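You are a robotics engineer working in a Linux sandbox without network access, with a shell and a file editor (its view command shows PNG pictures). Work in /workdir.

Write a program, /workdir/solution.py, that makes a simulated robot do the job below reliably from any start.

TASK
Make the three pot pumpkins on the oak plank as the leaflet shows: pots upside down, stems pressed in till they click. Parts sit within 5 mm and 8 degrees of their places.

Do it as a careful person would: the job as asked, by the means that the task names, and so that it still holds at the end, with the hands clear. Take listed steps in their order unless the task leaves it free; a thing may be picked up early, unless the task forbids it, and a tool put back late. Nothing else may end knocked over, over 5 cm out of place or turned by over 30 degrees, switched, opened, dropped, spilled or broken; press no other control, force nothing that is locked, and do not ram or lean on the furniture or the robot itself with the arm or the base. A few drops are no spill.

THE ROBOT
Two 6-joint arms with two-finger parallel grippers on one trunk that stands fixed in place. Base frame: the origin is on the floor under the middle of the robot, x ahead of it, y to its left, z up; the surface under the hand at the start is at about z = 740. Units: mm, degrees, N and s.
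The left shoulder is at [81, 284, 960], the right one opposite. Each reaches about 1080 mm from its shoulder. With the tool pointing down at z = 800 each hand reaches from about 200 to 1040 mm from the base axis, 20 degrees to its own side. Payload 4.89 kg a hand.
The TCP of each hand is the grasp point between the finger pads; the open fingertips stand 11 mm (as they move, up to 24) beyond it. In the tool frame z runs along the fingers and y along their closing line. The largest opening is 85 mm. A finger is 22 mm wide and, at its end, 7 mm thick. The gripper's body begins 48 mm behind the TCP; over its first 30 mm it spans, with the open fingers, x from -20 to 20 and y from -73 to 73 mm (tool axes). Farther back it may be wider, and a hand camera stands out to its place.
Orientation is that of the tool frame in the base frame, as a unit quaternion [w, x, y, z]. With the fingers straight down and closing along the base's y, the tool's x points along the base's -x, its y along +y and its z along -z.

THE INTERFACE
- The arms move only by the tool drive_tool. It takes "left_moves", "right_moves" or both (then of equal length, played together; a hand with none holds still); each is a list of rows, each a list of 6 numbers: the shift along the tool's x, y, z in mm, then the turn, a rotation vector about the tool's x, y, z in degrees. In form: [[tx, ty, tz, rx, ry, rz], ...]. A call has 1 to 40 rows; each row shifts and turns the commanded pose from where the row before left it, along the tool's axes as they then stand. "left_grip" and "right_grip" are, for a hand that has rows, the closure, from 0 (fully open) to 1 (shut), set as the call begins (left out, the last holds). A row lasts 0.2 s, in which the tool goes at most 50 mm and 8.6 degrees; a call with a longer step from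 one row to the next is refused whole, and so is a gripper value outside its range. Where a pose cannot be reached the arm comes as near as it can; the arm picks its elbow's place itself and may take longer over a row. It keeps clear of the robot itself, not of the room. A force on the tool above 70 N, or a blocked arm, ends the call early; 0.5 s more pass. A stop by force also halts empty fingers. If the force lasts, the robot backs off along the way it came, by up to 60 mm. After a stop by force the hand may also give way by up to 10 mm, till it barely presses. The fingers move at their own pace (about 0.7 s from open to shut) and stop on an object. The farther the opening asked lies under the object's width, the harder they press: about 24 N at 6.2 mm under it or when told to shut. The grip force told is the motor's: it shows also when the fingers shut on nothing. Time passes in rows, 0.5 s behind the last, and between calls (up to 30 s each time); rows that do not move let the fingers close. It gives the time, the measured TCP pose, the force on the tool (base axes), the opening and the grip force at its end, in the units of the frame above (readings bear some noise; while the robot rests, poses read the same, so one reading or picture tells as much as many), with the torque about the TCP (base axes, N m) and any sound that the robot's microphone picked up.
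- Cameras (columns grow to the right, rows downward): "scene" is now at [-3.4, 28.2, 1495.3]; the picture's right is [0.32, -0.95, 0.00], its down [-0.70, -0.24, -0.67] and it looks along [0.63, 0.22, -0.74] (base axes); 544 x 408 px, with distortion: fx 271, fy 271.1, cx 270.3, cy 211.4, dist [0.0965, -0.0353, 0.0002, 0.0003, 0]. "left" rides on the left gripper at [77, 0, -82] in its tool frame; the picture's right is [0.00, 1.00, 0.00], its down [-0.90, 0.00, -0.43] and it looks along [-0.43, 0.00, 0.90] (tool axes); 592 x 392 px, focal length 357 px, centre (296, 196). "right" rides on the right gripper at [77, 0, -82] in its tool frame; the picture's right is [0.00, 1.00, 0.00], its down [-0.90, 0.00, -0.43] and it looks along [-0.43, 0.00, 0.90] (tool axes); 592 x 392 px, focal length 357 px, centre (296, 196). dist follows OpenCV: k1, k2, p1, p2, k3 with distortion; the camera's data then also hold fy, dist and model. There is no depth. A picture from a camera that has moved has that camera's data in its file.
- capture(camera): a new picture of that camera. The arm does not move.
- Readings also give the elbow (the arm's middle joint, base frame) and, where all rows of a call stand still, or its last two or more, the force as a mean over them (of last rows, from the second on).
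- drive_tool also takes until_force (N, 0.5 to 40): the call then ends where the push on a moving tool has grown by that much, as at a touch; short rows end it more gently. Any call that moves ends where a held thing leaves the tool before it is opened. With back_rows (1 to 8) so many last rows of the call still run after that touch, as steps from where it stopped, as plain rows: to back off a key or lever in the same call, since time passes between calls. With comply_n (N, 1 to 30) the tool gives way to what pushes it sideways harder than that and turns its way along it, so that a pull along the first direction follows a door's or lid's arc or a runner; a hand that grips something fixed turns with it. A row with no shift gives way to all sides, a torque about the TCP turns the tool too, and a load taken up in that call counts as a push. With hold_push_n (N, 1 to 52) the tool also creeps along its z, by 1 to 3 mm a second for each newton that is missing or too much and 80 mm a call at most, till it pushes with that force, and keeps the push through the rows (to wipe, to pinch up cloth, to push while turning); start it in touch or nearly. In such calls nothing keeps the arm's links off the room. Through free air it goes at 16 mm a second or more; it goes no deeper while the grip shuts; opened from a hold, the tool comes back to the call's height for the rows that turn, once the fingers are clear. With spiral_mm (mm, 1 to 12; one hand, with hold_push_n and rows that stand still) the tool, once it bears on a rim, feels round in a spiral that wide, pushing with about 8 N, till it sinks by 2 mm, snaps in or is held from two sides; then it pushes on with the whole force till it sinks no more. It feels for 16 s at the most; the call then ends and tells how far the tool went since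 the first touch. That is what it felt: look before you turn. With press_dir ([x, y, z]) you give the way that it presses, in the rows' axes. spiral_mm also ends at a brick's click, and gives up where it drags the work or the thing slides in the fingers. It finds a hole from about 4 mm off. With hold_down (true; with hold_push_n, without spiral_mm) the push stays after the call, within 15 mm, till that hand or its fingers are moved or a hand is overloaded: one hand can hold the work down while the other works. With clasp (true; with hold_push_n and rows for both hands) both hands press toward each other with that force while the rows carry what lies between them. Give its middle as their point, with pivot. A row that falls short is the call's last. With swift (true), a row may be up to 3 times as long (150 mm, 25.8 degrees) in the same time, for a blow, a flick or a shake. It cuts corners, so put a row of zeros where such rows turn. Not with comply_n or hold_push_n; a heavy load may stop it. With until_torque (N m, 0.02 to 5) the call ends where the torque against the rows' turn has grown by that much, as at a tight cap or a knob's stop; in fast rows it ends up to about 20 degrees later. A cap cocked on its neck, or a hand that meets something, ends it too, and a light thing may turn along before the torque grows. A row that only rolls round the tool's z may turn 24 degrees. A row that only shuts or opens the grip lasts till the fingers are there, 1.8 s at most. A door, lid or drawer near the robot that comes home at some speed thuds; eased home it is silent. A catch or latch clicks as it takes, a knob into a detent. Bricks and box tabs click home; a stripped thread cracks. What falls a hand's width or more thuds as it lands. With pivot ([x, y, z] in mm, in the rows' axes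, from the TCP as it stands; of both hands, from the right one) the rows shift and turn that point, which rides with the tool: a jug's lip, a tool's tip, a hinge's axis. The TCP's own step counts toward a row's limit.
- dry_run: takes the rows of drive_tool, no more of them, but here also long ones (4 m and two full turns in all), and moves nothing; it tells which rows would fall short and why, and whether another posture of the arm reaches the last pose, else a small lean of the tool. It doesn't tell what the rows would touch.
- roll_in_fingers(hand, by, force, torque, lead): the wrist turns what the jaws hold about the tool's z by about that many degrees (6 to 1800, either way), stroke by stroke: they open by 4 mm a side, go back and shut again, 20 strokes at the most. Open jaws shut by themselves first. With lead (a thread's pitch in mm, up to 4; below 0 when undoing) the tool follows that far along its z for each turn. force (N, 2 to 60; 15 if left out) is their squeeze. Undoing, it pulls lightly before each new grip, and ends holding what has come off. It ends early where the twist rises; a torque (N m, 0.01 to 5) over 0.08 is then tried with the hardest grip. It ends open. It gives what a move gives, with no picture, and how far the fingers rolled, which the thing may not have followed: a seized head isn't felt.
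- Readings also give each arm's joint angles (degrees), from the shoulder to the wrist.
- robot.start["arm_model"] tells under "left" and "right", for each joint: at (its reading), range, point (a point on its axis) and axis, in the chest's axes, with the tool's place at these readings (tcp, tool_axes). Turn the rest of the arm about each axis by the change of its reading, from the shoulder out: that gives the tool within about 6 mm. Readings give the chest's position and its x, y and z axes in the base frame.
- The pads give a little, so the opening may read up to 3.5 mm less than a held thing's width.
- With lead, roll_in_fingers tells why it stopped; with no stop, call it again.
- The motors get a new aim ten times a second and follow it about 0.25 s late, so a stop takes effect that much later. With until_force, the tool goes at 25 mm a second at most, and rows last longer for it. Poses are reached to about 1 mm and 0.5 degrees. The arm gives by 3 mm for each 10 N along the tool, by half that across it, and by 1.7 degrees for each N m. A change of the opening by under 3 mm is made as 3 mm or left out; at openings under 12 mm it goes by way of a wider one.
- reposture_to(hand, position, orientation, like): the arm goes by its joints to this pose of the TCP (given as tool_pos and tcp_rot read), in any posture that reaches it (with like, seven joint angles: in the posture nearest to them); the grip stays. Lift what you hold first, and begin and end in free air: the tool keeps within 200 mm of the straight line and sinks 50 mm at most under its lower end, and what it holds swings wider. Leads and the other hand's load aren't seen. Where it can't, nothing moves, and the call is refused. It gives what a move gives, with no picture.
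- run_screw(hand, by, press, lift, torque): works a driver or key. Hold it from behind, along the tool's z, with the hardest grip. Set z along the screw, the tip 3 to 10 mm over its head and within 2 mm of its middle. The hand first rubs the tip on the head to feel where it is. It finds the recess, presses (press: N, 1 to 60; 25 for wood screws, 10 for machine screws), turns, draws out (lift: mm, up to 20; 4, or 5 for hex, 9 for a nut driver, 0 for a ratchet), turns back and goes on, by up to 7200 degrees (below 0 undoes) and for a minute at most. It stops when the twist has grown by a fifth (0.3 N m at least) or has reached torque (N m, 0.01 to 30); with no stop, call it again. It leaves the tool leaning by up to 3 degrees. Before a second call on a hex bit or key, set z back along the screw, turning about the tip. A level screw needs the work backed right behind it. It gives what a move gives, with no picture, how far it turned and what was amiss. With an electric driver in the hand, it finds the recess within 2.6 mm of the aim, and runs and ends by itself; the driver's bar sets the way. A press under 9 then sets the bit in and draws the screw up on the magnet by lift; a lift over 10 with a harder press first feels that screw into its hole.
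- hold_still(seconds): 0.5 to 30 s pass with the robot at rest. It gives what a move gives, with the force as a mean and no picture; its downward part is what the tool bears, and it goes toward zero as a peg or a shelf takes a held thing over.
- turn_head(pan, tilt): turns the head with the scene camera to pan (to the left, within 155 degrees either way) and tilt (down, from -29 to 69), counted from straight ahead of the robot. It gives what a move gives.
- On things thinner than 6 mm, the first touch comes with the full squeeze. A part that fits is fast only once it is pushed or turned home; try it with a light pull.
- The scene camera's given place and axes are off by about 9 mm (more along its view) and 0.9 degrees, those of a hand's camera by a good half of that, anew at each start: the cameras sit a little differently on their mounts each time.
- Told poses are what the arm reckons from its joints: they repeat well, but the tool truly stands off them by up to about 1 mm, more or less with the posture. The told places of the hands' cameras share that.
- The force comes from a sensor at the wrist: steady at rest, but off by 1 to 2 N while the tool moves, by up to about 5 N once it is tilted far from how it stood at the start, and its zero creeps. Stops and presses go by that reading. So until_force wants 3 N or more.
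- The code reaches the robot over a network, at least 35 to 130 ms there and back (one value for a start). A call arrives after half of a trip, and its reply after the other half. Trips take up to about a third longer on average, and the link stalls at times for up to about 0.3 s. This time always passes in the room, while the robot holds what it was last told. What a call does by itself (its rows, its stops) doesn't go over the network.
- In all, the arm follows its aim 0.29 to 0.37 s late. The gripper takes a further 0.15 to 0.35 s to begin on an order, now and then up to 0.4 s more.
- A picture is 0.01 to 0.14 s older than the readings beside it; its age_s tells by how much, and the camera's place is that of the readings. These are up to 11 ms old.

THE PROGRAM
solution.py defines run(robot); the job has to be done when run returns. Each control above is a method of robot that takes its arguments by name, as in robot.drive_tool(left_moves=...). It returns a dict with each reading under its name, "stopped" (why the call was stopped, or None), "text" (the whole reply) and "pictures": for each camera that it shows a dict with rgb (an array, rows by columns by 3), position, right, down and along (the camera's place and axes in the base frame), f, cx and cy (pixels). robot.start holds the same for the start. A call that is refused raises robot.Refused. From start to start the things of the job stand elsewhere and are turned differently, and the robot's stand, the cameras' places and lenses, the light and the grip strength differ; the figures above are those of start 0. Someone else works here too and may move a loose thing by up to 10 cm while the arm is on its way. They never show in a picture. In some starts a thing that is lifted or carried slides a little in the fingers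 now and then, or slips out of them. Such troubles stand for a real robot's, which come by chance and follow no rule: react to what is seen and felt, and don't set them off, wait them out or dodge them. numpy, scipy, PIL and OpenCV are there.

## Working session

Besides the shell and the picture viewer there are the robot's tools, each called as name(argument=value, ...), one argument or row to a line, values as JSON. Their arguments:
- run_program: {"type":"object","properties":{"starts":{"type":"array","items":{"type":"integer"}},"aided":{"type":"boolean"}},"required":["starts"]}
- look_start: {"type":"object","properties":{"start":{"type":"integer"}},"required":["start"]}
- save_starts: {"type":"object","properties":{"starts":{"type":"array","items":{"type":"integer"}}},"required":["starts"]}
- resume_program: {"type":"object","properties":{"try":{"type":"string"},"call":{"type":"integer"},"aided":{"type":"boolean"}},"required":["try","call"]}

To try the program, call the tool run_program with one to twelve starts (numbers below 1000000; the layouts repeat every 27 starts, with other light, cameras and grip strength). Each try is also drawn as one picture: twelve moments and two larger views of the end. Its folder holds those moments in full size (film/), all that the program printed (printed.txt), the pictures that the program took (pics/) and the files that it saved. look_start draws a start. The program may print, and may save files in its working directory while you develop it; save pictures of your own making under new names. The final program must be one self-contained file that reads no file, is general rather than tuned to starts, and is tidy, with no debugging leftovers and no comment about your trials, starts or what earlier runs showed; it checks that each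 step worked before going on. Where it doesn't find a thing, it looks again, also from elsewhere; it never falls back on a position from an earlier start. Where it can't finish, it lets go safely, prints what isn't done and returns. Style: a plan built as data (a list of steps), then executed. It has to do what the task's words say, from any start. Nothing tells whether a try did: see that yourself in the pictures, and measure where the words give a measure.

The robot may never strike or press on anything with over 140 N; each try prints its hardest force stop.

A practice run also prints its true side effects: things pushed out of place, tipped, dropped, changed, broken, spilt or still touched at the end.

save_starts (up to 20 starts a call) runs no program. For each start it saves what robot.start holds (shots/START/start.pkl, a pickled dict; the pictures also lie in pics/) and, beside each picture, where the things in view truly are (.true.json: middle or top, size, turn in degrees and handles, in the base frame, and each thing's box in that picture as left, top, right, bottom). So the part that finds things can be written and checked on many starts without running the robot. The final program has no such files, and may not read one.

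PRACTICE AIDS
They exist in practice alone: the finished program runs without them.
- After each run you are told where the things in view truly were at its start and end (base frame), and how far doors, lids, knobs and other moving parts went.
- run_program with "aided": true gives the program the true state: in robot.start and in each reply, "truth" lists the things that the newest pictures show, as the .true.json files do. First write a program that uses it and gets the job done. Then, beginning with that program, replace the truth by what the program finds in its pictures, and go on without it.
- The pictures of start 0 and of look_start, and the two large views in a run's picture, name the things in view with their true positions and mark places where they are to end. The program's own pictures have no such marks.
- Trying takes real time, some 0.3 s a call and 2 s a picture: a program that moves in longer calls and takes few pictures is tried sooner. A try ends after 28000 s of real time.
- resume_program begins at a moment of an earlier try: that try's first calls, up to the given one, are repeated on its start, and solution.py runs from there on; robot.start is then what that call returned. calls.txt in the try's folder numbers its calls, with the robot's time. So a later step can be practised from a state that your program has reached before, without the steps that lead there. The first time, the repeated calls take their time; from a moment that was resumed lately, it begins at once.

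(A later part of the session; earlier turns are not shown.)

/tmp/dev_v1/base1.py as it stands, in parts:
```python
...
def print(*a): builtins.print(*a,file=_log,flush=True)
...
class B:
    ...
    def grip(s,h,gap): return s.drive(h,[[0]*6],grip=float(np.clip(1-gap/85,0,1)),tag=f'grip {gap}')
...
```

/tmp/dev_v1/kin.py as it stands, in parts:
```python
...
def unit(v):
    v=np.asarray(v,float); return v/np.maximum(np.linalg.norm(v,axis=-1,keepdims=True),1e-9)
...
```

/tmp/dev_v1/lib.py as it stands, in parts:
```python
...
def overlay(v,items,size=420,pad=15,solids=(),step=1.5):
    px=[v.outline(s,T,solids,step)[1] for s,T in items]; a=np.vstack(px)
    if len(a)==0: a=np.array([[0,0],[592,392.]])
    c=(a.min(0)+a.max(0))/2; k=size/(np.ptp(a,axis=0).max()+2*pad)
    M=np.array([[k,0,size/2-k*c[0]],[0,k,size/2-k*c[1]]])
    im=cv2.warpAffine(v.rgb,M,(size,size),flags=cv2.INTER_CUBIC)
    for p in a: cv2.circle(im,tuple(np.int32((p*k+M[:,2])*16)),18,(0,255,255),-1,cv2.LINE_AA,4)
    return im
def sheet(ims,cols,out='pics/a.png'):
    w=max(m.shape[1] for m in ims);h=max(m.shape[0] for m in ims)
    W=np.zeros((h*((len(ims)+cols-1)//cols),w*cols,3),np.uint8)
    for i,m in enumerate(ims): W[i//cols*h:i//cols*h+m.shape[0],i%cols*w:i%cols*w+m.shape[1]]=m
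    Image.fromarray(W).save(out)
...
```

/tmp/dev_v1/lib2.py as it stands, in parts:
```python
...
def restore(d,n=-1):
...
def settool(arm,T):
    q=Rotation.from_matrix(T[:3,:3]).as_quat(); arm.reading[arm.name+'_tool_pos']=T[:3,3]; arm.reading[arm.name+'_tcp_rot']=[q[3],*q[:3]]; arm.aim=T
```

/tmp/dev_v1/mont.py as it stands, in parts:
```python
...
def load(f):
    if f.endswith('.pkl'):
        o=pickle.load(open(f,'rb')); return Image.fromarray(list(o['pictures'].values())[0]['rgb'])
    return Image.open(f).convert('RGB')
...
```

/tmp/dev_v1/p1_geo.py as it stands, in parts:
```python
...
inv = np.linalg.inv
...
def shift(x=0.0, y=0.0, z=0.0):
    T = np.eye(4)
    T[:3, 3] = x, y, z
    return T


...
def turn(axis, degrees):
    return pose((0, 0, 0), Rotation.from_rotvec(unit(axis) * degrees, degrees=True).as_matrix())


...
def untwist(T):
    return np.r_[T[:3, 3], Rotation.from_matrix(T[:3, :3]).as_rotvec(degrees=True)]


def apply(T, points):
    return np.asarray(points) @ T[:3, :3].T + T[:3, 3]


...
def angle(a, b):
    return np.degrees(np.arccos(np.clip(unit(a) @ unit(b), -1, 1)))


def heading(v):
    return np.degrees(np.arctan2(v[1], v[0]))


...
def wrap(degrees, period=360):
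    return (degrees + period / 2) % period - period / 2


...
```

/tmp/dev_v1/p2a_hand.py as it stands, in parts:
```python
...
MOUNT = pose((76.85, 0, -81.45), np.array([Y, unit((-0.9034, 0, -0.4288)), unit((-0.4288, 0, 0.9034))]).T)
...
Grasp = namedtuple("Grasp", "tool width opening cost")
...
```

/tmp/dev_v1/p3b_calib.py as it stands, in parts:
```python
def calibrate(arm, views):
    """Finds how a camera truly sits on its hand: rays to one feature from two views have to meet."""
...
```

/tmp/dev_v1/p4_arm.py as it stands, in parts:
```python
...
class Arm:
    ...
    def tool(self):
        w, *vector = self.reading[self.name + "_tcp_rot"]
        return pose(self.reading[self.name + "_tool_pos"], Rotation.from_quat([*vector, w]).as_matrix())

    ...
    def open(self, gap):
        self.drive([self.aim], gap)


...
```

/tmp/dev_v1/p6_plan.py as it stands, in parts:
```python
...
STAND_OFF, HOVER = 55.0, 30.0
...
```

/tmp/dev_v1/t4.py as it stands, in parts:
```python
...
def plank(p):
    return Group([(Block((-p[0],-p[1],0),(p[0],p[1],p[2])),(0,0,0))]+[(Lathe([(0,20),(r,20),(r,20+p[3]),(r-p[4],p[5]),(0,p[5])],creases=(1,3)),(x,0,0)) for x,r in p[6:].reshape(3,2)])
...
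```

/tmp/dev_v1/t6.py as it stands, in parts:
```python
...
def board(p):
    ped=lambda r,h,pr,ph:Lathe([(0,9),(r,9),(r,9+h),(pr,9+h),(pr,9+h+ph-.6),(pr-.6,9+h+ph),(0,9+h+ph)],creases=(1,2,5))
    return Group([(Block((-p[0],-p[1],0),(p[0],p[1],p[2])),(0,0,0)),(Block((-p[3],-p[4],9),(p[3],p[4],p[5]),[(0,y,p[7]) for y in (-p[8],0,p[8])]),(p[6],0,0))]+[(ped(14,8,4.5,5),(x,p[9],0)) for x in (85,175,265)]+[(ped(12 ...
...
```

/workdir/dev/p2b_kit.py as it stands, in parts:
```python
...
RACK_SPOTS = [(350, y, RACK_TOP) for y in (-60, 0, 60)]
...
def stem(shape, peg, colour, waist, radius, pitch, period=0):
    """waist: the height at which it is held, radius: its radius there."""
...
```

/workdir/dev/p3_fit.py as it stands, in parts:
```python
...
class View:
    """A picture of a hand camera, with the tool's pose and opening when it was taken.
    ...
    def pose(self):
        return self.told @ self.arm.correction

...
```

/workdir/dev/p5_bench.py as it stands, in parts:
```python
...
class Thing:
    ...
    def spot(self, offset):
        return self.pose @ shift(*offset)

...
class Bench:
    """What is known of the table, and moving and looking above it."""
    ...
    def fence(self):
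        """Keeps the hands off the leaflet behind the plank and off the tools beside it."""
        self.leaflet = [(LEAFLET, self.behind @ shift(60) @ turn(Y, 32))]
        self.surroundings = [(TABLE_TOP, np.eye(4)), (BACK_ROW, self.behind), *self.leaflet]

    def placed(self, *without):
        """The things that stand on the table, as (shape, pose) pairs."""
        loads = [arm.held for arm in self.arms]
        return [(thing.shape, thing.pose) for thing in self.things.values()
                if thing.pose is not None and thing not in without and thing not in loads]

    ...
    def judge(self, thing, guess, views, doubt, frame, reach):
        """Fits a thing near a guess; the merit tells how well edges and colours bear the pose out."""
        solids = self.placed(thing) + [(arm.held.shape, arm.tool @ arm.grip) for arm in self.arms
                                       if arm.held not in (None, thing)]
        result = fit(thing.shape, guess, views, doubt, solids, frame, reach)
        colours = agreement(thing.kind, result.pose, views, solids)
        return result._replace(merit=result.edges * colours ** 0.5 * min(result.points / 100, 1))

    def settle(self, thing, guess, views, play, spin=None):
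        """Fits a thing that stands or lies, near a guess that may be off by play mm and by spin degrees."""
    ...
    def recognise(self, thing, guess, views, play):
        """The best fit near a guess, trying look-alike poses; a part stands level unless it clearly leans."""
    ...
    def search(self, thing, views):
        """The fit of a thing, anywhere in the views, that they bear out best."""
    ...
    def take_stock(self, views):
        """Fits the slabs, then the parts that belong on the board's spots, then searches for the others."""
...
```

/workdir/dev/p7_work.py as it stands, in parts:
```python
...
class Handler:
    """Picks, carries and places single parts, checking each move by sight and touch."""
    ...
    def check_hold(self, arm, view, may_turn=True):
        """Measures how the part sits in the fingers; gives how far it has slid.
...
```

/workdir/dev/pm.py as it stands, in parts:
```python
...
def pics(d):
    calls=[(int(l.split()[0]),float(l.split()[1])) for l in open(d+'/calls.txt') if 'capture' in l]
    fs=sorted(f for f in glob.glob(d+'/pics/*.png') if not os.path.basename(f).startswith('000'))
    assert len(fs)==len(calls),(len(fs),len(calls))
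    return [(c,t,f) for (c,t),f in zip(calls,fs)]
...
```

```bash
cd /workdir; cat > dev/lib3.py <<'EOF'
# load a try of the final build from its pictures
exec(open('/workdir/dev/lib2.py').read())
import sys,json; sys.path.insert(0,'/workdir/dev'); from pm import pics
def note(*a): pass
def note_fit(*a): pass
def show(w,t,r):
    c=apply(r.pose,t.shape.box.mean(0)); print(f"{w} m={r.merit:.2f} e={r.edges:.2f} n={r.points} o={r.pose[:3,3].round(1)} tilt {angle(r.pose[:3,2],Z):.1f} yaw {heading(r.pose[:,0]):.1f}",flush=True)
class Try:
    def __init__(s,run,st):
        s.d=f'runs/{run}_start{st}'; s.p={c:f for c,t,f in pics(s.d)}
        class R: start=pickle.load(open(f'shots/{st%27}/start.pkl','rb'))
        s.b=Bench(R); s.arms={a.name:a for a in s.b.arms}
        cs=sorted(s.p); V=[s.view(c) for c in cs[:18]]
        f=s.d+'/state.pkl'
        if os.path.exists(f):
            o=pickle.load(open(f,'rb'))
            for h in s.arms: s.arms[h].correction=o['c'][h]
            s.b.board.pose,s.b.plank.pose=o['board'],o['plank']; s.b.fence(); return
        b=s.b; b.board.pose,b.plank.pose=(b.search(t,V[:2]).pose for t in (b.board,b.plank)); b.fence()
        for h,a in s.arms.items(): print('calib',h,calibrate(a,[v for v in V[2:] if v.arm is a]),untwist(a.correction))
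        b.find=lambda t: None; b.take_stock(V[2:])
        pickle.dump(dict(c={h:a.correction for h,a in s.arms.items()},board=b.board.pose,plank=b.plank.pose),open(f,'wb'))
        for t in b.things.values():
            if t.kind.grasps: t.pose=None
    def view(s,c,gap=85):
        f=s.p[c]; p=json.load(open(f[:-3]+'json')); p['rgb']=np.array(Image.open(f).convert('RGB')); h=f[:-4].split('_')[-1]; a=s.arms[h]
        T=pose(p['position'],Rotation.from_matrix(np.array([p[k] for k in ('right','down','along')]).T).as_matrix())@inv(MOUNT)
        a.reading=dict(a.reading); settool(a,T); a.reading[h+'_finger_gap']=gap
        return View(p,a)
EOF
cat > dev/t50.py <<'EOF'
exec(open('dev/lib3.py').read())
for st,rack,pre,hold in ((144,(385,387,389,391),394,(400,403)),(141,(441,443,445,447),450,(456,459))):
    t=Try('027',st); b=t.b; th=b.things['birch stem']; V=[t.view(c) for c in rack]
    print(st)
    fits=[]
    for yaw in range(0,360,30):
        g=b.board.spot(RACK_SPOTS[0]); g=shift(*g[:3,3])@turn(Z,yaw)
        r=b.settle(th,g,V,3,20); show(f'  start {yaw}',th,r); fits.append(r)
    best=b.recognise(th,max(fits,key=weight).pose,V,3); show('best',th,best); th.pose=best.pose
    v=t.view(pre); r=b.settle(th,th.pose,[v],1.5,spin=1.5); show('confirm',th,r)
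    ims=[overlay(w,[(th.shape,best.pose)],size=400,pad=10,solids=b.placed(th),step=2.5) for w in V+[v]]
    for c in hold:
        v=t.view(c,16); print(c,'tool x heading',heading(v.tool[:,0]),'y',heading(v.tool[:,1]),v.tool[:3,3],v.tool[:3,2])
    sheet(ims,5,f'/tmp/b{st}.png')
EOF
OMP_NUM_THREADS=1 python3 dev/t50.py; python3 -c "
from PIL import Image
a=Image.open('/tmp/b144.png');b=Image.open('/tmp/b141.png');w=Image.new('RGB',(a.width,800));w.paste(a,(0,0));w.paste(b,(0,400));w.save('/tmp/m.png')"
```

```text
calib left True [-0.23  1.85  3.66  0.31 -0.07 -0.1 ]
calib right True [-3.07  3.76 -4.89 -0.43  0.25  0.01]
144
  start 0 m=0.24 e=0.29 n=466 o=[ 612.8 -168.5  771.4] tilt 0.0 yaw 17.4
  start 30 m=0.24 e=0.29 n=468 o=[ 612.9 -168.6  771.4] tilt 0.0 yaw 18.5
  start 60 m=0.24 e=0.28 n=452 o=[ 612.9 -168.5  771.3] tilt 0.0 yaw 61.7
  start 90 m=0.21 e=0.25 n=461 o=[ 612.8 -168.4  771.7] tilt 0.0 yaw 87.4
  start 120 m=0.23 e=0.27 n=457 o=[ 612.6 -168.5  771.6] tilt 0.0 yaw 138.3
  start 150 m=0.20 e=0.23 n=376 o=[ 612.7 -168.5  768.6] tilt 0.0 yaw 164.3
  start 180 m=0.24 e=0.26 n=461 o=[ 612.8 -168.6  771.4] tilt 0.0 yaw -179.3
  start 210 m=0.33 e=0.34 n=453 o=[ 613.  -168.6  771.6] tilt 0.0 yaw -123.4
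  start 240 m=0.41 e=0.43 n=457 o=[ 612.9 -168.4  771.4] tilt 0.0 yaw -96.8
  start 270 m=0.52 e=0.54 n=465 o=[ 612.7 -168.6  771.7] tilt 0.0 yaw -89.3
  start 300 m=0.52 e=0.54 n=465 o=[ 612.7 -168.6  771.7] tilt 0.0 yaw -89.2
  start 330 m=0.27 e=0.30 n=451 o=[ 612.7 -168.5  771.3] tilt 0.0 yaw -38.7
best m=0.52 e=0.54 n=465 o=[ 612.7 -168.6  771.9] tilt 0.0 yaw -89.1
confirm m=0.52 e=0.56 n=133 o=[ 611.7 -169.   771.8] tilt 0.0 yaw -88.9
400 tool x heading 90.88190935559017 y 0.8817617484569481 [ 611.43 -169.56  837.56] [-0. -0. -1.]
403 tool x heading 88.77661153471809 y -1.2198928151426003 [847.53 275.69 915.56] [ 0.   -0.02 -1.  ]
calib left True [ 2.8   4.85  7.57 -0.29 -0.36 -0.21]
calib right True [-3.71  1.89  0.21 -0.17  0.61 -0.48]
141
  start 0 m=0.25 e=0.33 n=462 o=[ 566.1 -290.2  771.2] tilt 0.0 yaw -3.8
  start 30 m=0.23 e=0.30 n=468 o=[ 566.1 -290.1  770.9] tilt 0.0 yaw 18.3
  start 60 m=0.30 e=0.36 n=452 o=[ 566.1 -290.1  770.9] tilt 0.0 yaw 61.7
  start 90 m=0.39 e=0.42 n=459 o=[ 565.7 -290.9  771.1] tilt 0.0 yaw 134.4
  start 120 m=0.57 e=0.62 n=450 o=[ 566.  -290.1  771. ] tilt 0.0 yaw 150.4
  start 150 m=0.57 e=0.62 n=450 o=[ 566.  -290.1  771. ] tilt 0.0 yaw 150.4
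  start 180 m=0.57 e=0.62 n=450 o=[ 566.  -290.1  771. ] tilt 0.0 yaw 150.5
  start 210 m=0.34 e=0.37 n=462 o=[ 566.  -290.   770.9] tilt 0.0 yaw -172.5
  start 240 m=0.30 e=0.33 n=451 o=[ 566.1 -290.1  771. ] tilt 0.0 yaw -119.5
  start 270 m=0.28 e=0.33 n=468 o=[ 566.1 -290.2  770.9] tilt 0.0 yaw -90.6
  start 300 m=0.29 e=0.35 n=473 o=[ 566.1 -290.3  771.2] tilt 0.0 yaw -59.8
  start 330 m=0.31 e=0.35 n=461 o=[ 566.  -290.3  770.3] tilt 0.0 yaw -51.0
best m=0.57 e=0.62 n=450 o=[ 566.  -290.1  771. ] tilt 0.0 yaw 150.5
confirm m=0.58 e=0.61 n=122 o=[ 564.7 -290.8  771.2] tilt 0.0 yaw 150.5
456 tool x heading -29.704517123160297 y -119.71143618252756 [ 560.54 -288.52  835.83] [ 0.22 -0.13 -0.97]
459 tool x heading 89.06950979121646 y -0.9519983011997863 [792.44 174.72 914.43] [ 0.01  0.24 -0.97]
```

View /tmp/m.png

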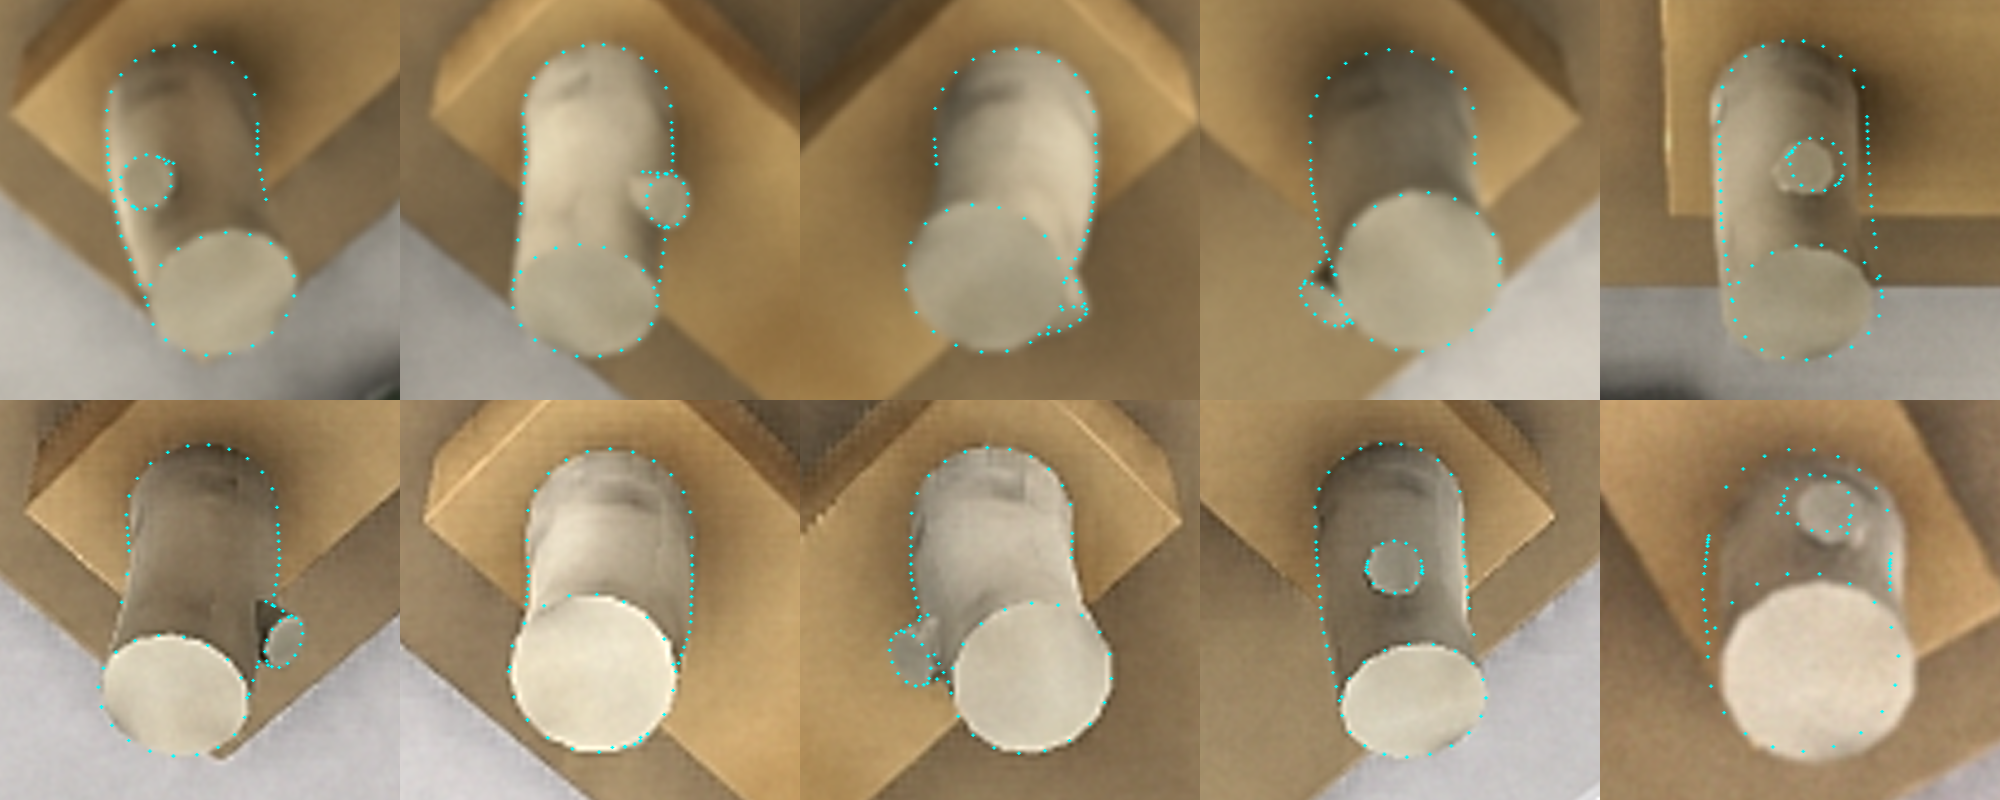

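```bash
cd /workdir; cat > dev/t51.py <<'EOF'
exec(open('dev/lib3.py').read())
ims=[]
for st,rack,pre,hold,yaw,after in ((144,(385,387,389,391),394,(400,403),-89,(414,416,418,420)),(141,(441,443,445,447),450,(456,459),150,(470,472,474,476))):
    t=Try('027',st); b=t.b; th=b.things['birch stem']; V=[t.view(c) for c in rack]
    g=b.board.spot(RACK_SPOTS[0]); g=shift(*g[:3,3])@turn(Z,yaw); th.pose=b.settle(th,g,V,3,20).pose
    v=t.view(pre); th.pose=b.settle(th,th.pose,[v],1.5,spin=1.5).pose
    v=t.view(hold[0],16); arm=v.arm; grip=inv(v.tool)@shift(z=HOVER)@th.pose; grip[1,3]=0; arm.held=th
    for c in hold:
        v=t.view(c,16); T=v.tool@grip
        im=overlay(v,[(th.shape,T)],size=490,pad=10,step=2.5); ims.append(np.uint8(255*(im/255.)**.6))
        best=[]
        for a in range(-40,50,10):
            r=b.judge(th,T@turn(Z,a),[v],(2,1,2,2.5,6,4),v.tool[:3,:3],6); show(f'{st} {c} {a}',th,r); best.append(r)
        im=overlay(v,[(th.shape,max(best,key=lambda r:r.edges).pose)],size=490,pad=10,step=2.5); ims.append(np.uint8(255*(im/255.)**.6))
    arm.held=None
sheet(ims,4,'/tmp/m.png')
EOF
OMP_NUM_THREADS=1 python3 dev/t51.py
```

```text
144 400 -40 m=0.22 e=0.48 n=74 o=[ 611.3 -168.7  801.1] tilt 1.6 yaw -126.1
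144 400 -30 m=0.20 e=0.49 n=66 o=[ 611.5 -168.8  800.8] tilt 2.0 yaw -119.4
144 400 -20 m=0.24 e=0.51 n=76 o=[ 611.6 -168.5  801.3] tilt 2.0 yaw -111.0
144 400 -10 m=0.35 e=0.67 n=83 o=[ 611.2 -168.7  801. ] tilt 1.0 yaw -89.7
144 400 0 m=0.37 e=0.69 n=84 o=[ 611.3 -168.7  801. ] tilt 1.0 yaw -88.3
144 400 10 m=0.36 e=0.68 n=85 o=[ 611.3 -168.6  801.1] tilt 1.0 yaw -87.1
144 400 20 m=0.28 e=0.50 n=84 o=[ 611.1 -169.   800.6] tilt 2.4 yaw -68.3
144 400 30 m=0.28 e=0.49 n=83 o=[ 611.  -169.   800.6] tilt 2.9 yaw -59.7
144 400 40 m=0.24 e=0.45 n=78 o=[ 610.9 -168.8  801.1] tilt 2.9 yaw -50.8
144 403 -40 m=0.24 e=0.44 n=77 o=[847.7 276.  879. ] tilt 0.8 yaw -131.5
144 403 -30 m=0.19 e=0.42 n=66 o=[848.  276.8 880. ] tilt 1.6 yaw -120.0
144 403 -20 m=0.24 e=0.46 n=77 o=[848.1 276.6 879.6] tilt 1.4 yaw -109.8
144 403 -10 m=0.28 e=0.47 n=84 o=[847.9 276.8 880. ] tilt 1.5 yaw -99.8
144 403 0 m=0.27 e=0.44 n=86 o=[847.7 276.5 879.6] tilt 1.3 yaw -89.5
144 403 10 m=0.29 e=0.48 n=87 o=[847.7 276.3 879.4] tilt 1.4 yaw -81.1
144 403 20 m=0.36 e=0.64 n=85 o=[847.5 276.1 879.2] tilt 2.0 yaw -68.2
144 403 30 m=0.37 e=0.65 n=87 o=[847.5 276.2 879.3] tilt 2.0 yaw -67.2
144 403 40 m=0.32 e=0.57 n=85 o=[847.6 276.3 879.5] tilt 1.7 yaw -64.6
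141 456 -40 m=0.26 e=0.41 n=70 o=[ 565.  -291.2  800.8] tilt 1.5 yaw 109.7
141 456 -30 m=0.32 e=0.56 n=62 o=[ 565.  -291.2  800.8] tilt 2.9 yaw 121.8
141 456 -20 m=0.35 e=0.53 n=68 o=[ 565.  -291.3  800.9] tilt 2.0 yaw 131.5
141 456 -10 m=0.50 e=0.69 n=77 o=[ 565.  -291.1  800.6] tilt 0.9 yaw 149.8
141 456 0 m=0.52 e=0.70 n=78 o=[ 565.  -291.3  800.8] tilt 0.8 yaw 150.7
141 456 10 m=0.51 e=0.69 n=78 o=[ 565.  -291.5  801.3] tilt 0.7 yaw 151.8
141 456 20 m=0.35 e=0.47 n=79 o=[ 565.  -291.2  801. ] tilt 1.6 yaw 168.2
141 456 30 m=0.37 e=0.51 n=77 o=[ 564.9 -291.1  800.7] tilt 2.7 yaw -179.9
141 456 40 m=0.36 e=0.48 n=78 o=[ 565.2 -291.3  801.8] tilt 2.6 yaw -173.8
141 459 -40 m=0.22 e=0.53 n=52 o=[792.8 180.2 879.3] tilt 2.7 yaw -129.6
141 459 -30 m=0.29 e=0.55 n=63 o=[792.7 180.1 879.3] tilt 2.6 yaw -120.5
141 459 -20 m=0.28 e=0.48 n=67 o=[792.8 180.2 879.2] tilt 1.5 yaw -110.6
141 459 -10 m=0.35 e=0.51 n=76 o=[792.7 180.1 879.2] tilt 0.6 yaw -99.4
141 459 0 m=0.35 e=0.49 n=78 o=[792.9 180.3 879.6] tilt 0.3 yaw -92.6
141 459 10 m=0.34 e=0.48 n=79 o=[792.8 180.2 879.4] tilt 1.1 yaw -80.0
141 459 20 m=0.46 e=0.68 n=78 o=[792.6 180.  879.1] tilt 2.2 yaw -67.6
141 459 30 m=0.45 e=0.67 n=79 o=[792.7 180.2 879.5] tilt 2.0 yaw -66.3
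141 459 40 m=0.34 e=0.52 n=79 o=[792.9 180.5 880.5] tilt 0.7 yaw -59.3
```

View /tmp/m.png

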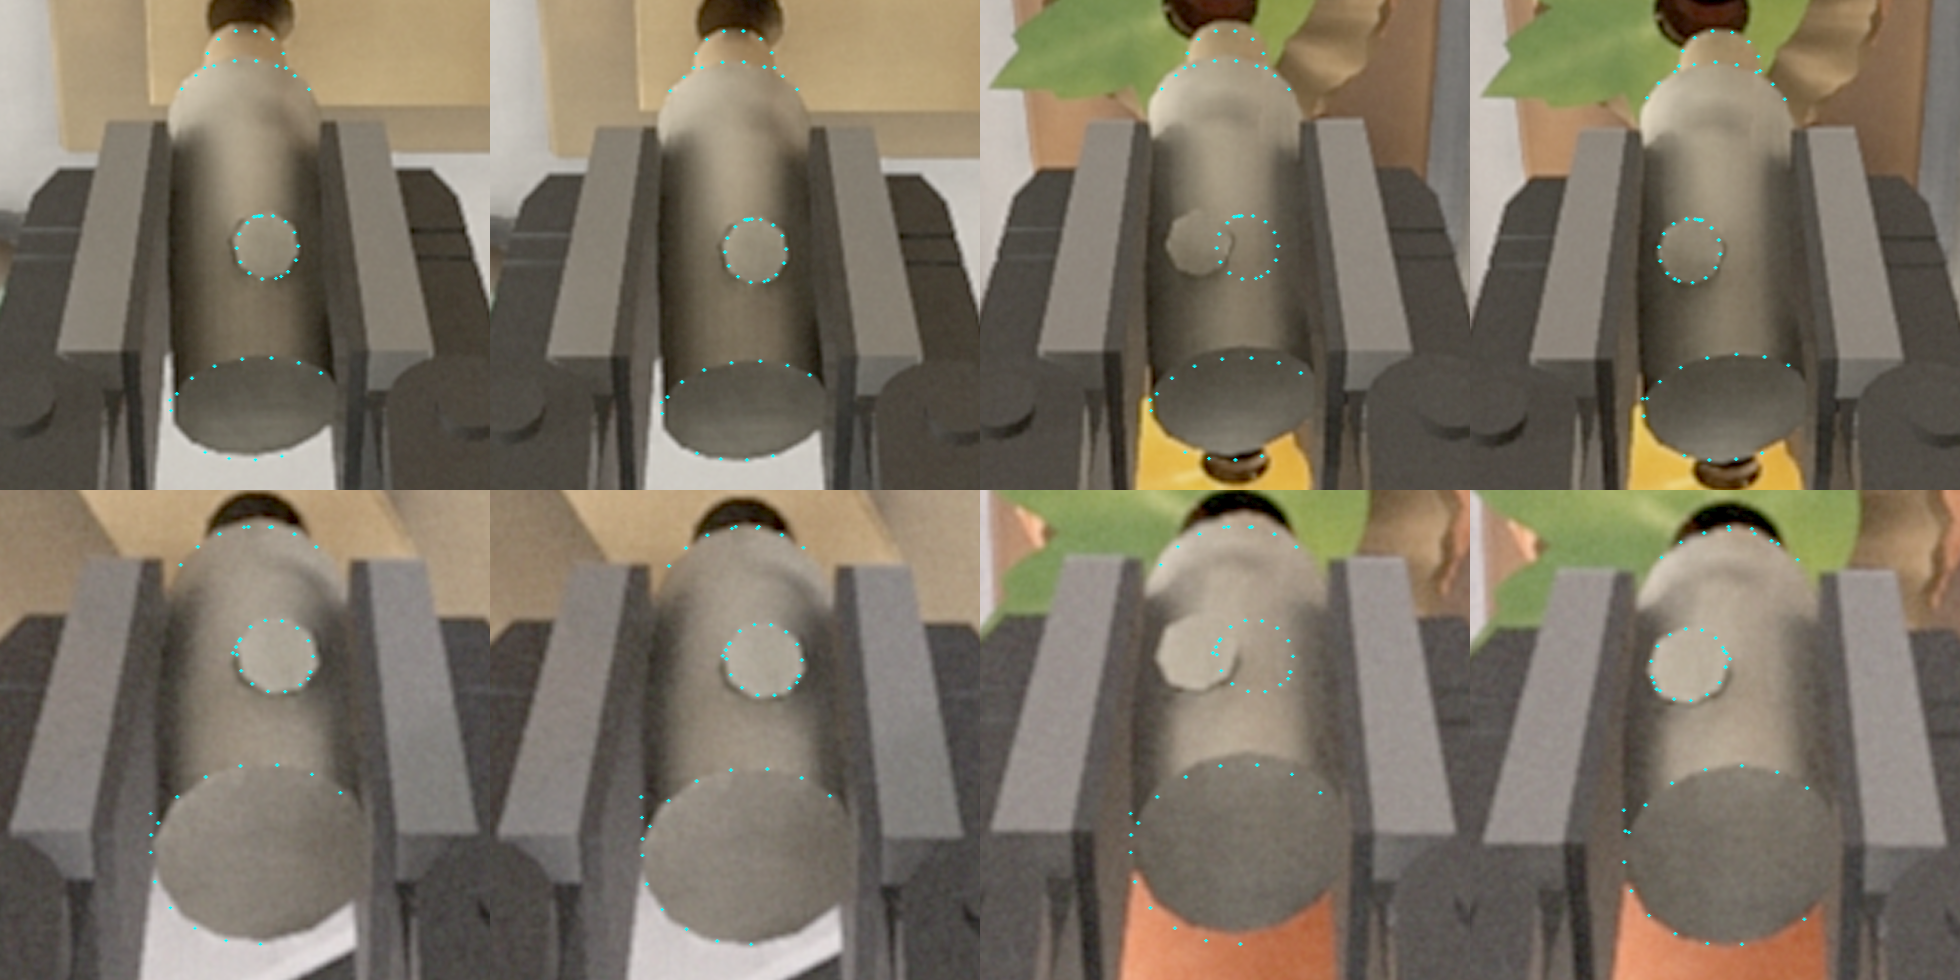

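```bash
cd /workdir; cat > dev/t52.py <<'EOF'
exec(open('dev/lib3.py').read())
t=Try('027',143); b=t.b; th=b.things['cork stem']; V=[t.view(c) for c in (440,442)]
g=b.board.spot(RACK_SPOTS[0]); r=b.recognise(th,g,V,3); show('rack',th,r); th.pose=r.pose
v=t.view(445); r=b.settle(th,th.pose,[v],1.5,spin=1.5); show('confirm',th,r); th.pose=r.pose
v=t.view(451,20); arm=v.arm; grip=inv(v.tool)@shift(z=HOVER)@th.pose; grip[1,3]=0; arm.held=th; arm.grip=grip; arm.grasp=Grasp(inv(grip),21,37,0)
print(v.tool[:3,2],untwist(grip))
ims=[overlay(v,[(th.shape,v.tool@grip)],size=490,pad=30,step=2.5)]
def note_fit(w,t,r,ch=None): show(w,t,r); print('   ',untwist(ch))
print(Handler(b).check_hold(arm,v)); ims.append(overlay(v,[(th.shape,v.tool@arm.grip)],size=490,pad=30,step=2.5))
T=v.tool@arm.grip; arm.held=None
def note_fit(*a): pass
V=[t.view(c) for c in (456,458)]; show('true place',th,b.recognise(th,g,V,3))
V=[t.view(c) for c in (460,462,464)]; show('true place',th,b.recognise(th,g,V,3))
V=[t.view(c) for c in (466,468)]; show('true place far',th,b.recognise(th,g,V,3)); show('search',th,b.search(th,V))
sheet(ims,4,'/tmp/m.png')
EOF
OMP_NUM_THREADS=1 python3 dev/t52.py &
cat > dev/t53.py <<'EOF'
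exec(open('dev/lib3.py').read())
for d in sorted(glob.glob('runs/02[56]_*')):
    L=open(d+'/log.txt').read()
    ns=[int(x) for x in re.findall(r'\n  v(\d+) [^\n]*\nhold birch',L)]
    sits=re.findall(r'sits\? birch stem.* (\S+)\n',L)[-1]
    for n in ns:
        b,arm,v=restore(d,n); th=arm.held; T=v.tool@arm.grip
        eye=unit(apply(inv(T),v.pose[:3,3])-19*Z)
        R=[b.judge(th,T@turn(Z,a),[v],(2,1,2,2.5,6,4),v.tool[:3,:3],6) for a in range(-45,50,15)]
        print(d[5:],n,'eye az %4.0f el %3.0f'%(wrap(heading(eye)-166),angle(eye,Z)),'plank' if abs((inv(b.plank.pose)@T)[1,3])<20 else '     ',' '.join('%.2f/%+3.0f'%(r.edges,heading((inv(T)@r.pose)[:,0])) for r in R),'n',R[3].points,'final',sits,flush=True)
EOF
OMP_NUM_THREADS=1 python3 dev/t53.py > /tmp/t53.txt; wait; cat /tmp/t53.txt
```

```text
calib left True [ 3.81 -1.78 12.05  0.01  0.5  -0.49]
calib right True [  3.71   4.25 -11.26   0.88  -0.14   0.02]
rack m=0.54 e=0.55 n=217 o=[690.5 -36.5 770.4] tilt 0.0 yaw -90.2
confirm m=0.62 e=0.64 n=106 o=[690.5 -37.  770.6] tilt 0.0 yaw -90.2
[-0.26  0.   -0.97] [  -4.68    0.     33.12 -119.49  119.09  -15.6 ]
hold m=0.25 e=0.53 n=49 o=[690.2 -36.7 802.5] tilt 0.8 yaw -90.4
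    [ 0.46  0.02 -1.8   0.49  0.59  0.33]
hold wide m=0.55 e=0.73 n=80 o=[699.6 -37.3 775.3] tilt 17.7 yaw -91.1
    [ -5.43  -0.32  25.16   0.77 -17.69   0.91]
35.79983593744329
true place m=0.51 e=0.51 n=217 o=[690.  -35.9 772.7] tilt 0.0 yaw -90.2
true place m=0.45 e=0.45 n=325 o=[690.  -36.2 772.3] tilt 0.0 yaw -90.2
true place far m=0.50 e=0.51 n=218 o=[689.9 -35.7 773.1] tilt 0.0 yaw -90.2
search m=0.30 e=0.35 n=272 o=[1004.   -40.8  743.7] tilt 93.2 yaw 1.2
025_start111 117 eye az   -1 el  23       0.52/-44 0.54/-30 0.61/ -5 0.69/ -2 0.50/+14 0.50/+28 0.51/+43 n 93 final 0.4
025_start111 118 eye az    2 el  23       0.46/-43 0.50/-28 0.43/-15 0.65/ -0 0.42/+14 0.49/+29 0.47/+44 n 92 final 0.4
025_start111 124 eye az   15 el  39       0.52/-43 0.54/-28 0.64/ -1 0.66/ +0 0.64/ +2 0.52/+29 0.46/+41 n 98 final 0.4
025_start111 125 eye az   15 el  40 plank 0.52/-43 0.55/-27 0.57/-14 0.68/ +0 0.66/ +2 0.50/+29 0.45/+41 n 96 final 0.4
025_start112 151 eye az  103 el  38       0.46/-45 0.42/-30 0.43/-15 0.64/ +2 0.51/+15 0.51/+29 0.45/+46 n 93 final 1.2
025_start112 152 eye az  108 el  37       0.52/-43 0.66/-29 0.66/-13 0.69/ -0 0.54/+14 0.54/+28 0.47/+44 n 93 final 1.2
025_start112 158 eye az   14 el  38       0.41/-43 0.49/-31 0.58/ -4 0.66/ +0 0.63/ +2 0.47/+30 0.41/+42 n 91 final 1.2
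025_start112 159 eye az   13 el  38 plank 0.44/-43 0.52/-30 0.64/ -1 0.66/ +0 0.49/+17 0.50/+28 0.46/+41 n 107 final 1.2
025_start113 143 eye az   33 el  23       0.55/-44 0.51/-28 0.49/-13 0.67/ +2 0.58/ +5 0.50/+30 0.45/+43 n 97 final 1.0
025_start113 144 eye az   34 el  23       0.58/-45 0.52/-28 0.50/-14 0.69/ +0 0.48/ +5 0.52/+30 0.43/+42 n 97 final 1.0
025_start113 150 eye az   44 el  67       0.58/-43 0.59/-27 0.60/-13 0.63/ +1 0.57/+15 0.46/+32 0.48/+43 n 106 final 1.0
025_start113 151 eye az   44 el  69 plank 0.62/-44 0.66/-28 0.69/-14 0.69/ -0 0.60/+11 0.54/+30 0.52/+44 n 95 final 1.0
025_start114 123 eye az  -88 el  38       0.43/-45 0.48/-31 0.50/-16 0.60/ -0 0.56/+13 0.52/+29 0.52/+44 n 90 final 0.5
025_start114 124 eye az  -94 el  38       0.37/-45 0.43/-30 0.45/-15 0.56/ +1 0.51/+16 0.52/+30 0.46/+45 n 90 final 0.5
025_start114 130 eye az   17 el  53       0.47/-43 0.50/-28 0.66/ -4 0.69/ +1 0.63/ +6 0.49/+27 0.46/+45 n 101 final 0.5
025_start114 131 eye az   16 el  54 plank 0.48/-43 0.49/-30 0.61/ -5 0.63/ -0 0.59/ +6 0.48/+26 0.45/+43 n 111 final 0.5
025_start115 136 eye az   65 el  22       0.29/-43 0.30/-28 0.55/-13 0.57/ +1 0.47/+16 0.43/+29 0.40/+44 n 79 final 0.4
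025_start115 137 eye az   71 el  23       0.50/-44 0.55/-28 0.66/-14 0.67/ +0 0.58/+15 0.51/+29 0.50/+42 n 80 final 0.4
025_start115 143 eye az   28 el  54       0.59/-44 0.60/-28 0.57/-14 0.71/ +0 0.60/+11 0.57/+29 0.48/+44 n 104 final 0.4
025_start115 144 eye az   27 el  54 plank 0.52/-44 0.54/-28 0.65/ -3 0.68/ +0 0.57/ +8 0.56/+28 0.46/+45 n 105 final 0.4
025_start116 122 eye az    7 el  22       0.56/-44 0.52/-29 0.53/-15 0.64/ -2 0.50/+14 0.56/+28 0.53/+43 n 92 final 0.4
025_start116 123 eye az    8 el  22       0.59/-43 0.59/-29 0.62/ -4 0.76/ -1 0.55/+13 0.61/+29 0.56/+43 n 92 final 0.4
025_start116 129 eye az   29 el  55       0.48/-44 0.49/-28 0.48/ -9 0.62/ +1 0.52/ +7 0.46/+26 0.41/+43 n 106 final 0.4
025_start116 130 eye az   28 el  57 plank 0.53/-42 0.54/-32 0.59/ -4 0.68/ +0 0.63/ +3 0.53/+28 0.45/+38 n 111 final 0.4
025_start119 117 eye az   86 el  37       0.38/-45 0.37/-29 0.56/-15 0.62/ +3 0.60/+14 0.56/+31 0.47/+45 n 96 final 0.1
025_start119 118 eye az   93 el  36       0.41/-44 0.47/-29 0.54/-15 0.57/ +0 0.54/+13 0.48/+28 0.41/+44 n 85 final 0.1
025_start119 124 eye az   13 el  54       0.49/-45 0.50/-32 0.55/ -7 0.66/ +1 0.64/ +3 0.51/+30 0.46/+42 n 110 final 0.1
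025_start119 125 eye az   12 el  55 plank 0.51/-44 0.51/-28 0.67/ -3 0.72/ -0 0.67/ +3 0.54/+28 0.50/+44 n 108 final 0.1
025_start122 172 eye az   28 el  37       0.41/-42 0.45/-28 0.44/-14 0.58/ +2 0.45/+13 0.44/+30 0.36/+43 n 121 final 0.3
025_start122 173 eye az   27 el  37       0.32/-43 0.42/-28 0.42/-15 0.57/ +1 0.42/+15 0.39/+30 0.31/+44 n 110 final 0.3
025_start122 179 eye az  -10 el  23       0.35/-46 0.38/-30 0.57/ -2 0.64/ +1 0.59/ +3 0.52/+31 0.51/+45 n 96 final 0.3
025_start122 180 eye az  -12 el  23 plank 0.33/-45 0.54/-27 0.66/ -2 0.68/ -0 0.66/ +1 0.56/+29 0.49/+45 n 104 final 0.3
025_start123 132 eye az   63 el  23       0.48/-44 0.54/-28 0.70/-15 0.74/ +2 0.62/+16 0.58/+28 0.52/+44 n 75 final 1.9
025_start123 133 eye az   66 el  23       0.36/-44 0.52/-28 0.63/-16 0.68/ -0 0.57/+14 0.47/+29 0.50/+42 n 81 final 1.9
025_start123 139 eye az   44 el  67       0.54/-45 0.57/-28 0.57/-13 0.62/ -0 0.52/+14 0.51/+30 0.48/+43 n 88 final 1.9
025_start123 140 eye az   45 el  69 plank 0.54/-44 0.58/-28 0.54/-13 0.61/ -1 0.49/+13 0.48/+30 0.42/+43 n 94 final 1.9
025_start124 124 eye az  123 el  41       0.46/-45 0.44/-30 0.48/-15 0.66/ +1 0.56/+15 0.52/+31 0.38/+45 n 87 final 1.7
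025_start124 125 eye az  130 el  41       0.61/-43 0.73/-28 0.76/-15 0.77/ +0 0.66/+15 0.66/+29 0.61/+44 n 86 final 1.7
025_start124 131 eye az   13 el  37       0.43/-41 0.46/-30 0.58/ -5 0.66/ -0 0.54/+16 0.48/+29 0.39/+43 n 100 final 1.7
025_start124 132 eye az   14 el  38 plank 0.47/-41 0.50/-30 0.58/ -3 0.65/ +1 0.61/ +4 0.49/+26 0.44/+43 n 104 final 1.7
025_start134 176 eye az  180 el  26       0.59/-45 0.68/-30 0.71/-15 0.71/ +1 0.65/+15 0.57/+30 0.52/+46 n 60 final 1.6
025_start134 177 eye az -177 el  26       0.48/-45 0.61/-30 0.66/-15 0.66/ +0 0.56/+15 0.48/+30 0.46/+46 n 63 final 1.6
025_start134 183 eye az   45 el  68       0.55/-44 0.59/-28 0.57/-13 0.60/ -0 0.50/+13 0.43/+28 0.48/+42 n 104 final 1.6
025_start134 184 eye az   45 el  69 plank 0.59/-44 0.63/-28 0.60/-12 0.70/ -1 0.54/+13 0.51/+30 0.50/+44 n 99 final 1.6
025_start136 163 eye az  -61 el  75       0.52/-47 0.57/-32 0.57/-17 0.57/ -3 0.61/+13 0.58/+28 0.51/+43 n 103 final 0.9
025_start136 164 eye az  -76 el  75       0.63/-46 0.63/-31 0.61/-17 0.73/ -1 0.68/+14 0.61/+28 0.62/+44 n 93 final 0.9
025_start136 170 eye az   45 el  68       0.48/-44 0.52/-29 0.48/-14 0.47/ -1 0.44/+15 0.41/+30 0.40/+44 n 100 final 0.9
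025_start136 171 eye az   45 el  66 plank 0.47/-45 0.57/-28 0.52/-13 0.64/ -0 0.57/+14 0.46/+29 0.45/+44 n 90 final 0.9
026_start117 118 eye az   23 el  20       0.67/-45 0.62/-27 0.58/-14 0.74/ +1 0.68/ +3 0.58/+30 0.52/+43 n 91 final 0.8
026_start117 119 eye az   20 el  21       0.59/-46 0.59/-29 0.53/ -4 0.70/ +0 0.53/+15 0.57/+29 0.53/+42 n 92 final 0.8
026_start117 125 eye az   12 el  36       0.47/-41 0.56/-29 0.65/ -1 0.67/ +0 0.55/+18 0.50/+29 0.45/+42 n 101 final 0.8
026_start117 126 eye az   13 el  37 plank 0.48/-44 0.54/-28 0.52/-15 0.66/ -0 0.66/ +1 0.51/+28 0.45/+43 n 98 final 0.8
026_start118 155 eye az   30 el  37       0.48/-44 0.55/-31 0.51/-14 0.63/ -3 0.49/+15 0.46/+29 0.37/+44 n 103 final 0.9
026_start118 156 eye az   33 el  38       0.46/-44 0.58/-30 0.59/-14 0.71/ +0 0.54/+14 0.55/+29 0.42/+44 n 101 final 0.9
026_start118 162 eye az   12 el  37       0.39/-44 0.47/-29 0.65/ -1 0.67/ +0 0.65/ +2 0.52/+28 0.39/+41 n 100 final 0.9
026_start118 163 eye az   13 el  38 plank 0.44/-42 0.49/-29 0.53/-15 0.68/ -0 0.66/ +2 0.48/+29 0.40/+43 n 97 final 0.9
026_start120 118 eye az   32 el  24       0.54/-43 0.55/-29 0.50/-14 0.65/ +1 0.56/+12 0.52/+29 0.46/+43 n 97 final 0.1
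026_start120 119 eye az   30 el  24       0.38/-46 0.52/-28 0.49/-12 0.68/ +1 0.57/ +4 0.53/+30 0.45/+42 n 97 final 0.1
026_start120 125 eye az   16 el  39       0.42/-40 0.47/-30 0.53/-14 0.63/ +1 0.59/ +3 0.50/+30 0.46/+44 n 100 final 0.1
026_start120 126 eye az   15 el  39 plank 0.44/-44 0.55/-28 0.65/ -2 0.67/ -0 0.64/ +2 0.49/+29 0.45/+41 n 98 final 0.1
026_start121 117 eye az   90 el  37       0.30/-45 0.27/-31 0.47/-14 0.56/ +0 0.45/+15 0.40/+30 0.37/+44 n 96 final 0.4
026_start121 118 eye az   97 el  38       0.56/-45 0.64/-29 0.60/-15 0.70/ -1 0.56/+15 0.53/+28 0.42/+44 n 87 final 0.4
026_start121 124 eye az   25 el  53       0.54/-46 0.55/-30 0.52/-12 0.61/ +0 0.52/ +8 0.51/+29 0.42/+43 n 96 final 0.4
026_start121 125 eye az   25 el  54 plank 0.53/-45 0.60/-28 0.54/-12 0.70/ +0 0.59/+10 0.47/+29 0.46/+45 n 96 final 0.4
026_start125 167 eye az   87 el  38       0.40/-45 0.59/-29 0.63/-13 0.75/ +0 0.61/+16 0.55/+29 0.49/+44 n 92 final 0.3
026_start125 168 eye az   91 el  39       0.54/-44 0.60/-28 0.62/-15 0.70/ -0 0.59/+15 0.59/+28 0.45/+44 n 103 final 0.3
026_start125 174 eye az   10 el  23       0.38/-45 0.49/-29 0.63/ -2 0.65/ -0 0.60/ +1 0.51/+29 0.37/+42 n 94 final 0.3
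026_start125 175 eye az   11 el  24 plank 0.53/-44 0.54/-29 0.65/ -2 0.67/ -0 0.63/ +2 0.51/+29 0.48/+44 n 99 final 0.3
026_start126 122 eye az  -35 el  25       0.33/-45 0.34/-31 0.37/-16 0.48/ -1 0.44/+14 0.52/+28 0.51/+41 n 91 final 0.6
026_start126 123 eye az  -42 el  27       0.42/-41 0.44/-30 0.42/-12 0.54/ -1 0.41/+15 0.46/+31 0.39/+46 n 93 final 0.6
026_start126 129 eye az   31 el  52       0.46/-44 0.48/-31 0.44/-11 0.52/ +0 0.46/+13 0.45/+31 0.40/+44 n 90 final 0.6
026_start126 130 eye az   31 el  53 plank 0.58/-44 0.54/-31 0.54/ -9 0.65/ +0 0.56/+11 0.54/+30 0.47/+44 n 88 final 0.6
026_start127 132 eye az   57 el  24       0.46/-43 0.59/-27 0.57/-13 0.58/ +1 0.55/+16 0.49/+30 0.47/+43 n 82 final 1.1
026_start127 133 eye az   65 el  23       0.44/-44 0.51/-29 0.57/-16 0.63/ -1 0.53/+15 0.49/+27 0.42/+42 n 80 final 1.1
026_start127 139 eye az   30 el  53       0.45/-45 0.46/-32 0.45/-10 0.55/ -0 0.47/+11 0.43/+30 0.43/+45 n 94 final 1.1
026_start127 140 eye az   30 el  54 plank 0.48/-44 0.50/-28 0.49/-11 0.62/ +0 0.50/+11 0.52/+30 0.44/+46 n 101 final 1.1
026_start128 118 eye az  -18 el 128       0.47/-44 0.55/-30 0.58/-14 0.65/ +1 0.60/+14 0.59/+30 0.58/+45 n 118 final 0.2
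026_start128 119 eye az  -19 el 129       0.49/-45 0.51/-30 0.56/-15 0.63/ +0 0.54/+16 0.56/+30 0.56/+45 n 118 final 0.2
026_start128 125 eye az  -31 el  38       0.37/-45 0.43/-30 0.48/-14 0.66/ -1 0.47/+14 0.58/+28 0.47/+44 n 109 final 0.2
026_start128 126 eye az  -35 el  38       0.38/-43 0.46/-29 0.46/-13 0.72/ -0 0.57/+13 0.62/+29 0.47/+45 n 104 final 0.2
026_start128 132 eye az   12 el  40       0.51/-43 0.57/-28 0.57/-15 0.72/ +0 0.63/ +5 0.57/+28 0.49/+39 n 99 final 0.2
026_start128 133 eye az   11 el  40 plank 0.51/-43 0.55/-30 0.68/ -1 0.70/ +0 0.67/ +2 0.52/+29 0.44/+40 n 98 final 0.2
026_start129 117 eye az  -61 el  36       0.40/-46 0.40/-30 0.46/-15 0.62/ -0 0.55/+13 0.48/+30 0.48/+46 n 87 final 0.4
026_start129 118 eye az  -67 el  36       0.46/-43 0.46/-29 0.57/-15 0.69/ +0 0.62/+14 0.57/+30 0.54/+45 n 98 final 0.4
026_start129 124 eye az   13 el  36       0.48/-44 0.52/-28 0.64/ -2 0.68/ +0 0.62/ +3 0.52/+29 0.47/+44 n 88 final 0.4
026_start129 125 eye az   14 el  36 plank 0.42/-42 0.48/-29 0.56/ -7 0.68/ +0 0.64/ +3 0.47/+30 0.44/+43 n 85 final 0.4
026_start130 117 eye az   54 el  25       0.49/-43 0.57/-27 0.60/-13 0.58/ +2 0.59/+14 0.55/+29 0.51/+44 n 71 final 1.6
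026_start130 118 eye az   62 el  24       0.44/-43 0.56/-28 0.60/-14 0.55/ +1 0.53/+11 0.48/+29 0.46/+42 n 69 final 1.6
026_start130 124 eye az   19 el  37       0.48/-43 0.55/-28 0.55/-12 0.66/ -1 0.66/ +1 0.50/+28 0.46/+44 n 103 final 1.6
026_start130 125 eye az   17 el  37 plank 0.47/-43 0.52/-30 0.60/ -5 0.72/ +0 0.69/ +3 0.54/+29 0.45/+43 n 91 final 1.6
026_start131 117 eye az   94 el  22       0.29/-44 0.30/-29 0.37/-13 0.60/ +4 0.54/+15 0.53/+32 0.46/+46 n 72 final 2.5
026_start131 118 eye az  103 el  23       0.46/-44 0.60/-29 0.55/-14 0.66/ +1 0.59/+15 0.55/+28 0.51/+43 n 72 final 2.5
026_start131 124 eye az   13 el  38       0.43/-42 0.48/-32 0.53/ -5 0.62/ +1 0.58/ +3 0.47/+30 0.42/+43 n 93 final 2.5
026_start131 125 eye az   12 el  39 plank 0.42/-42 0.50/-31 0.49/ -6 0.60/ +0 0.51/+15 0.44/+29 0.42/+43 n 105 final 2.5
026_start132 140 eye az   -4 el  34       0.49/-45 0.50/-30 0.51/-14 0.65/ -3 0.47/+13 0.44/+28 0.43/+44 n 103 final 3.2
026_start132 141 eye az   -4 el  34       0.39/-43 0.44/-29 0.46/-12 0.70/ -0 0.45/+13 0.50/+29 0.48/+44 n 102 final 3.2
026_start132 147 eye az   15 el  37       0.38/-45 0.39/-30 0.41/-13 0.40/ -1 0.58/+18 0.57/+20 0.45/+43 n 101 final 3.2
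026_start132 148 eye az   -6 el  38 plank 0.42/-43 0.45/-28 0.63/ -1 0.66/ +1 0.53/+17 0.51/+30 0.48/+44 n 106 final 3.2
```

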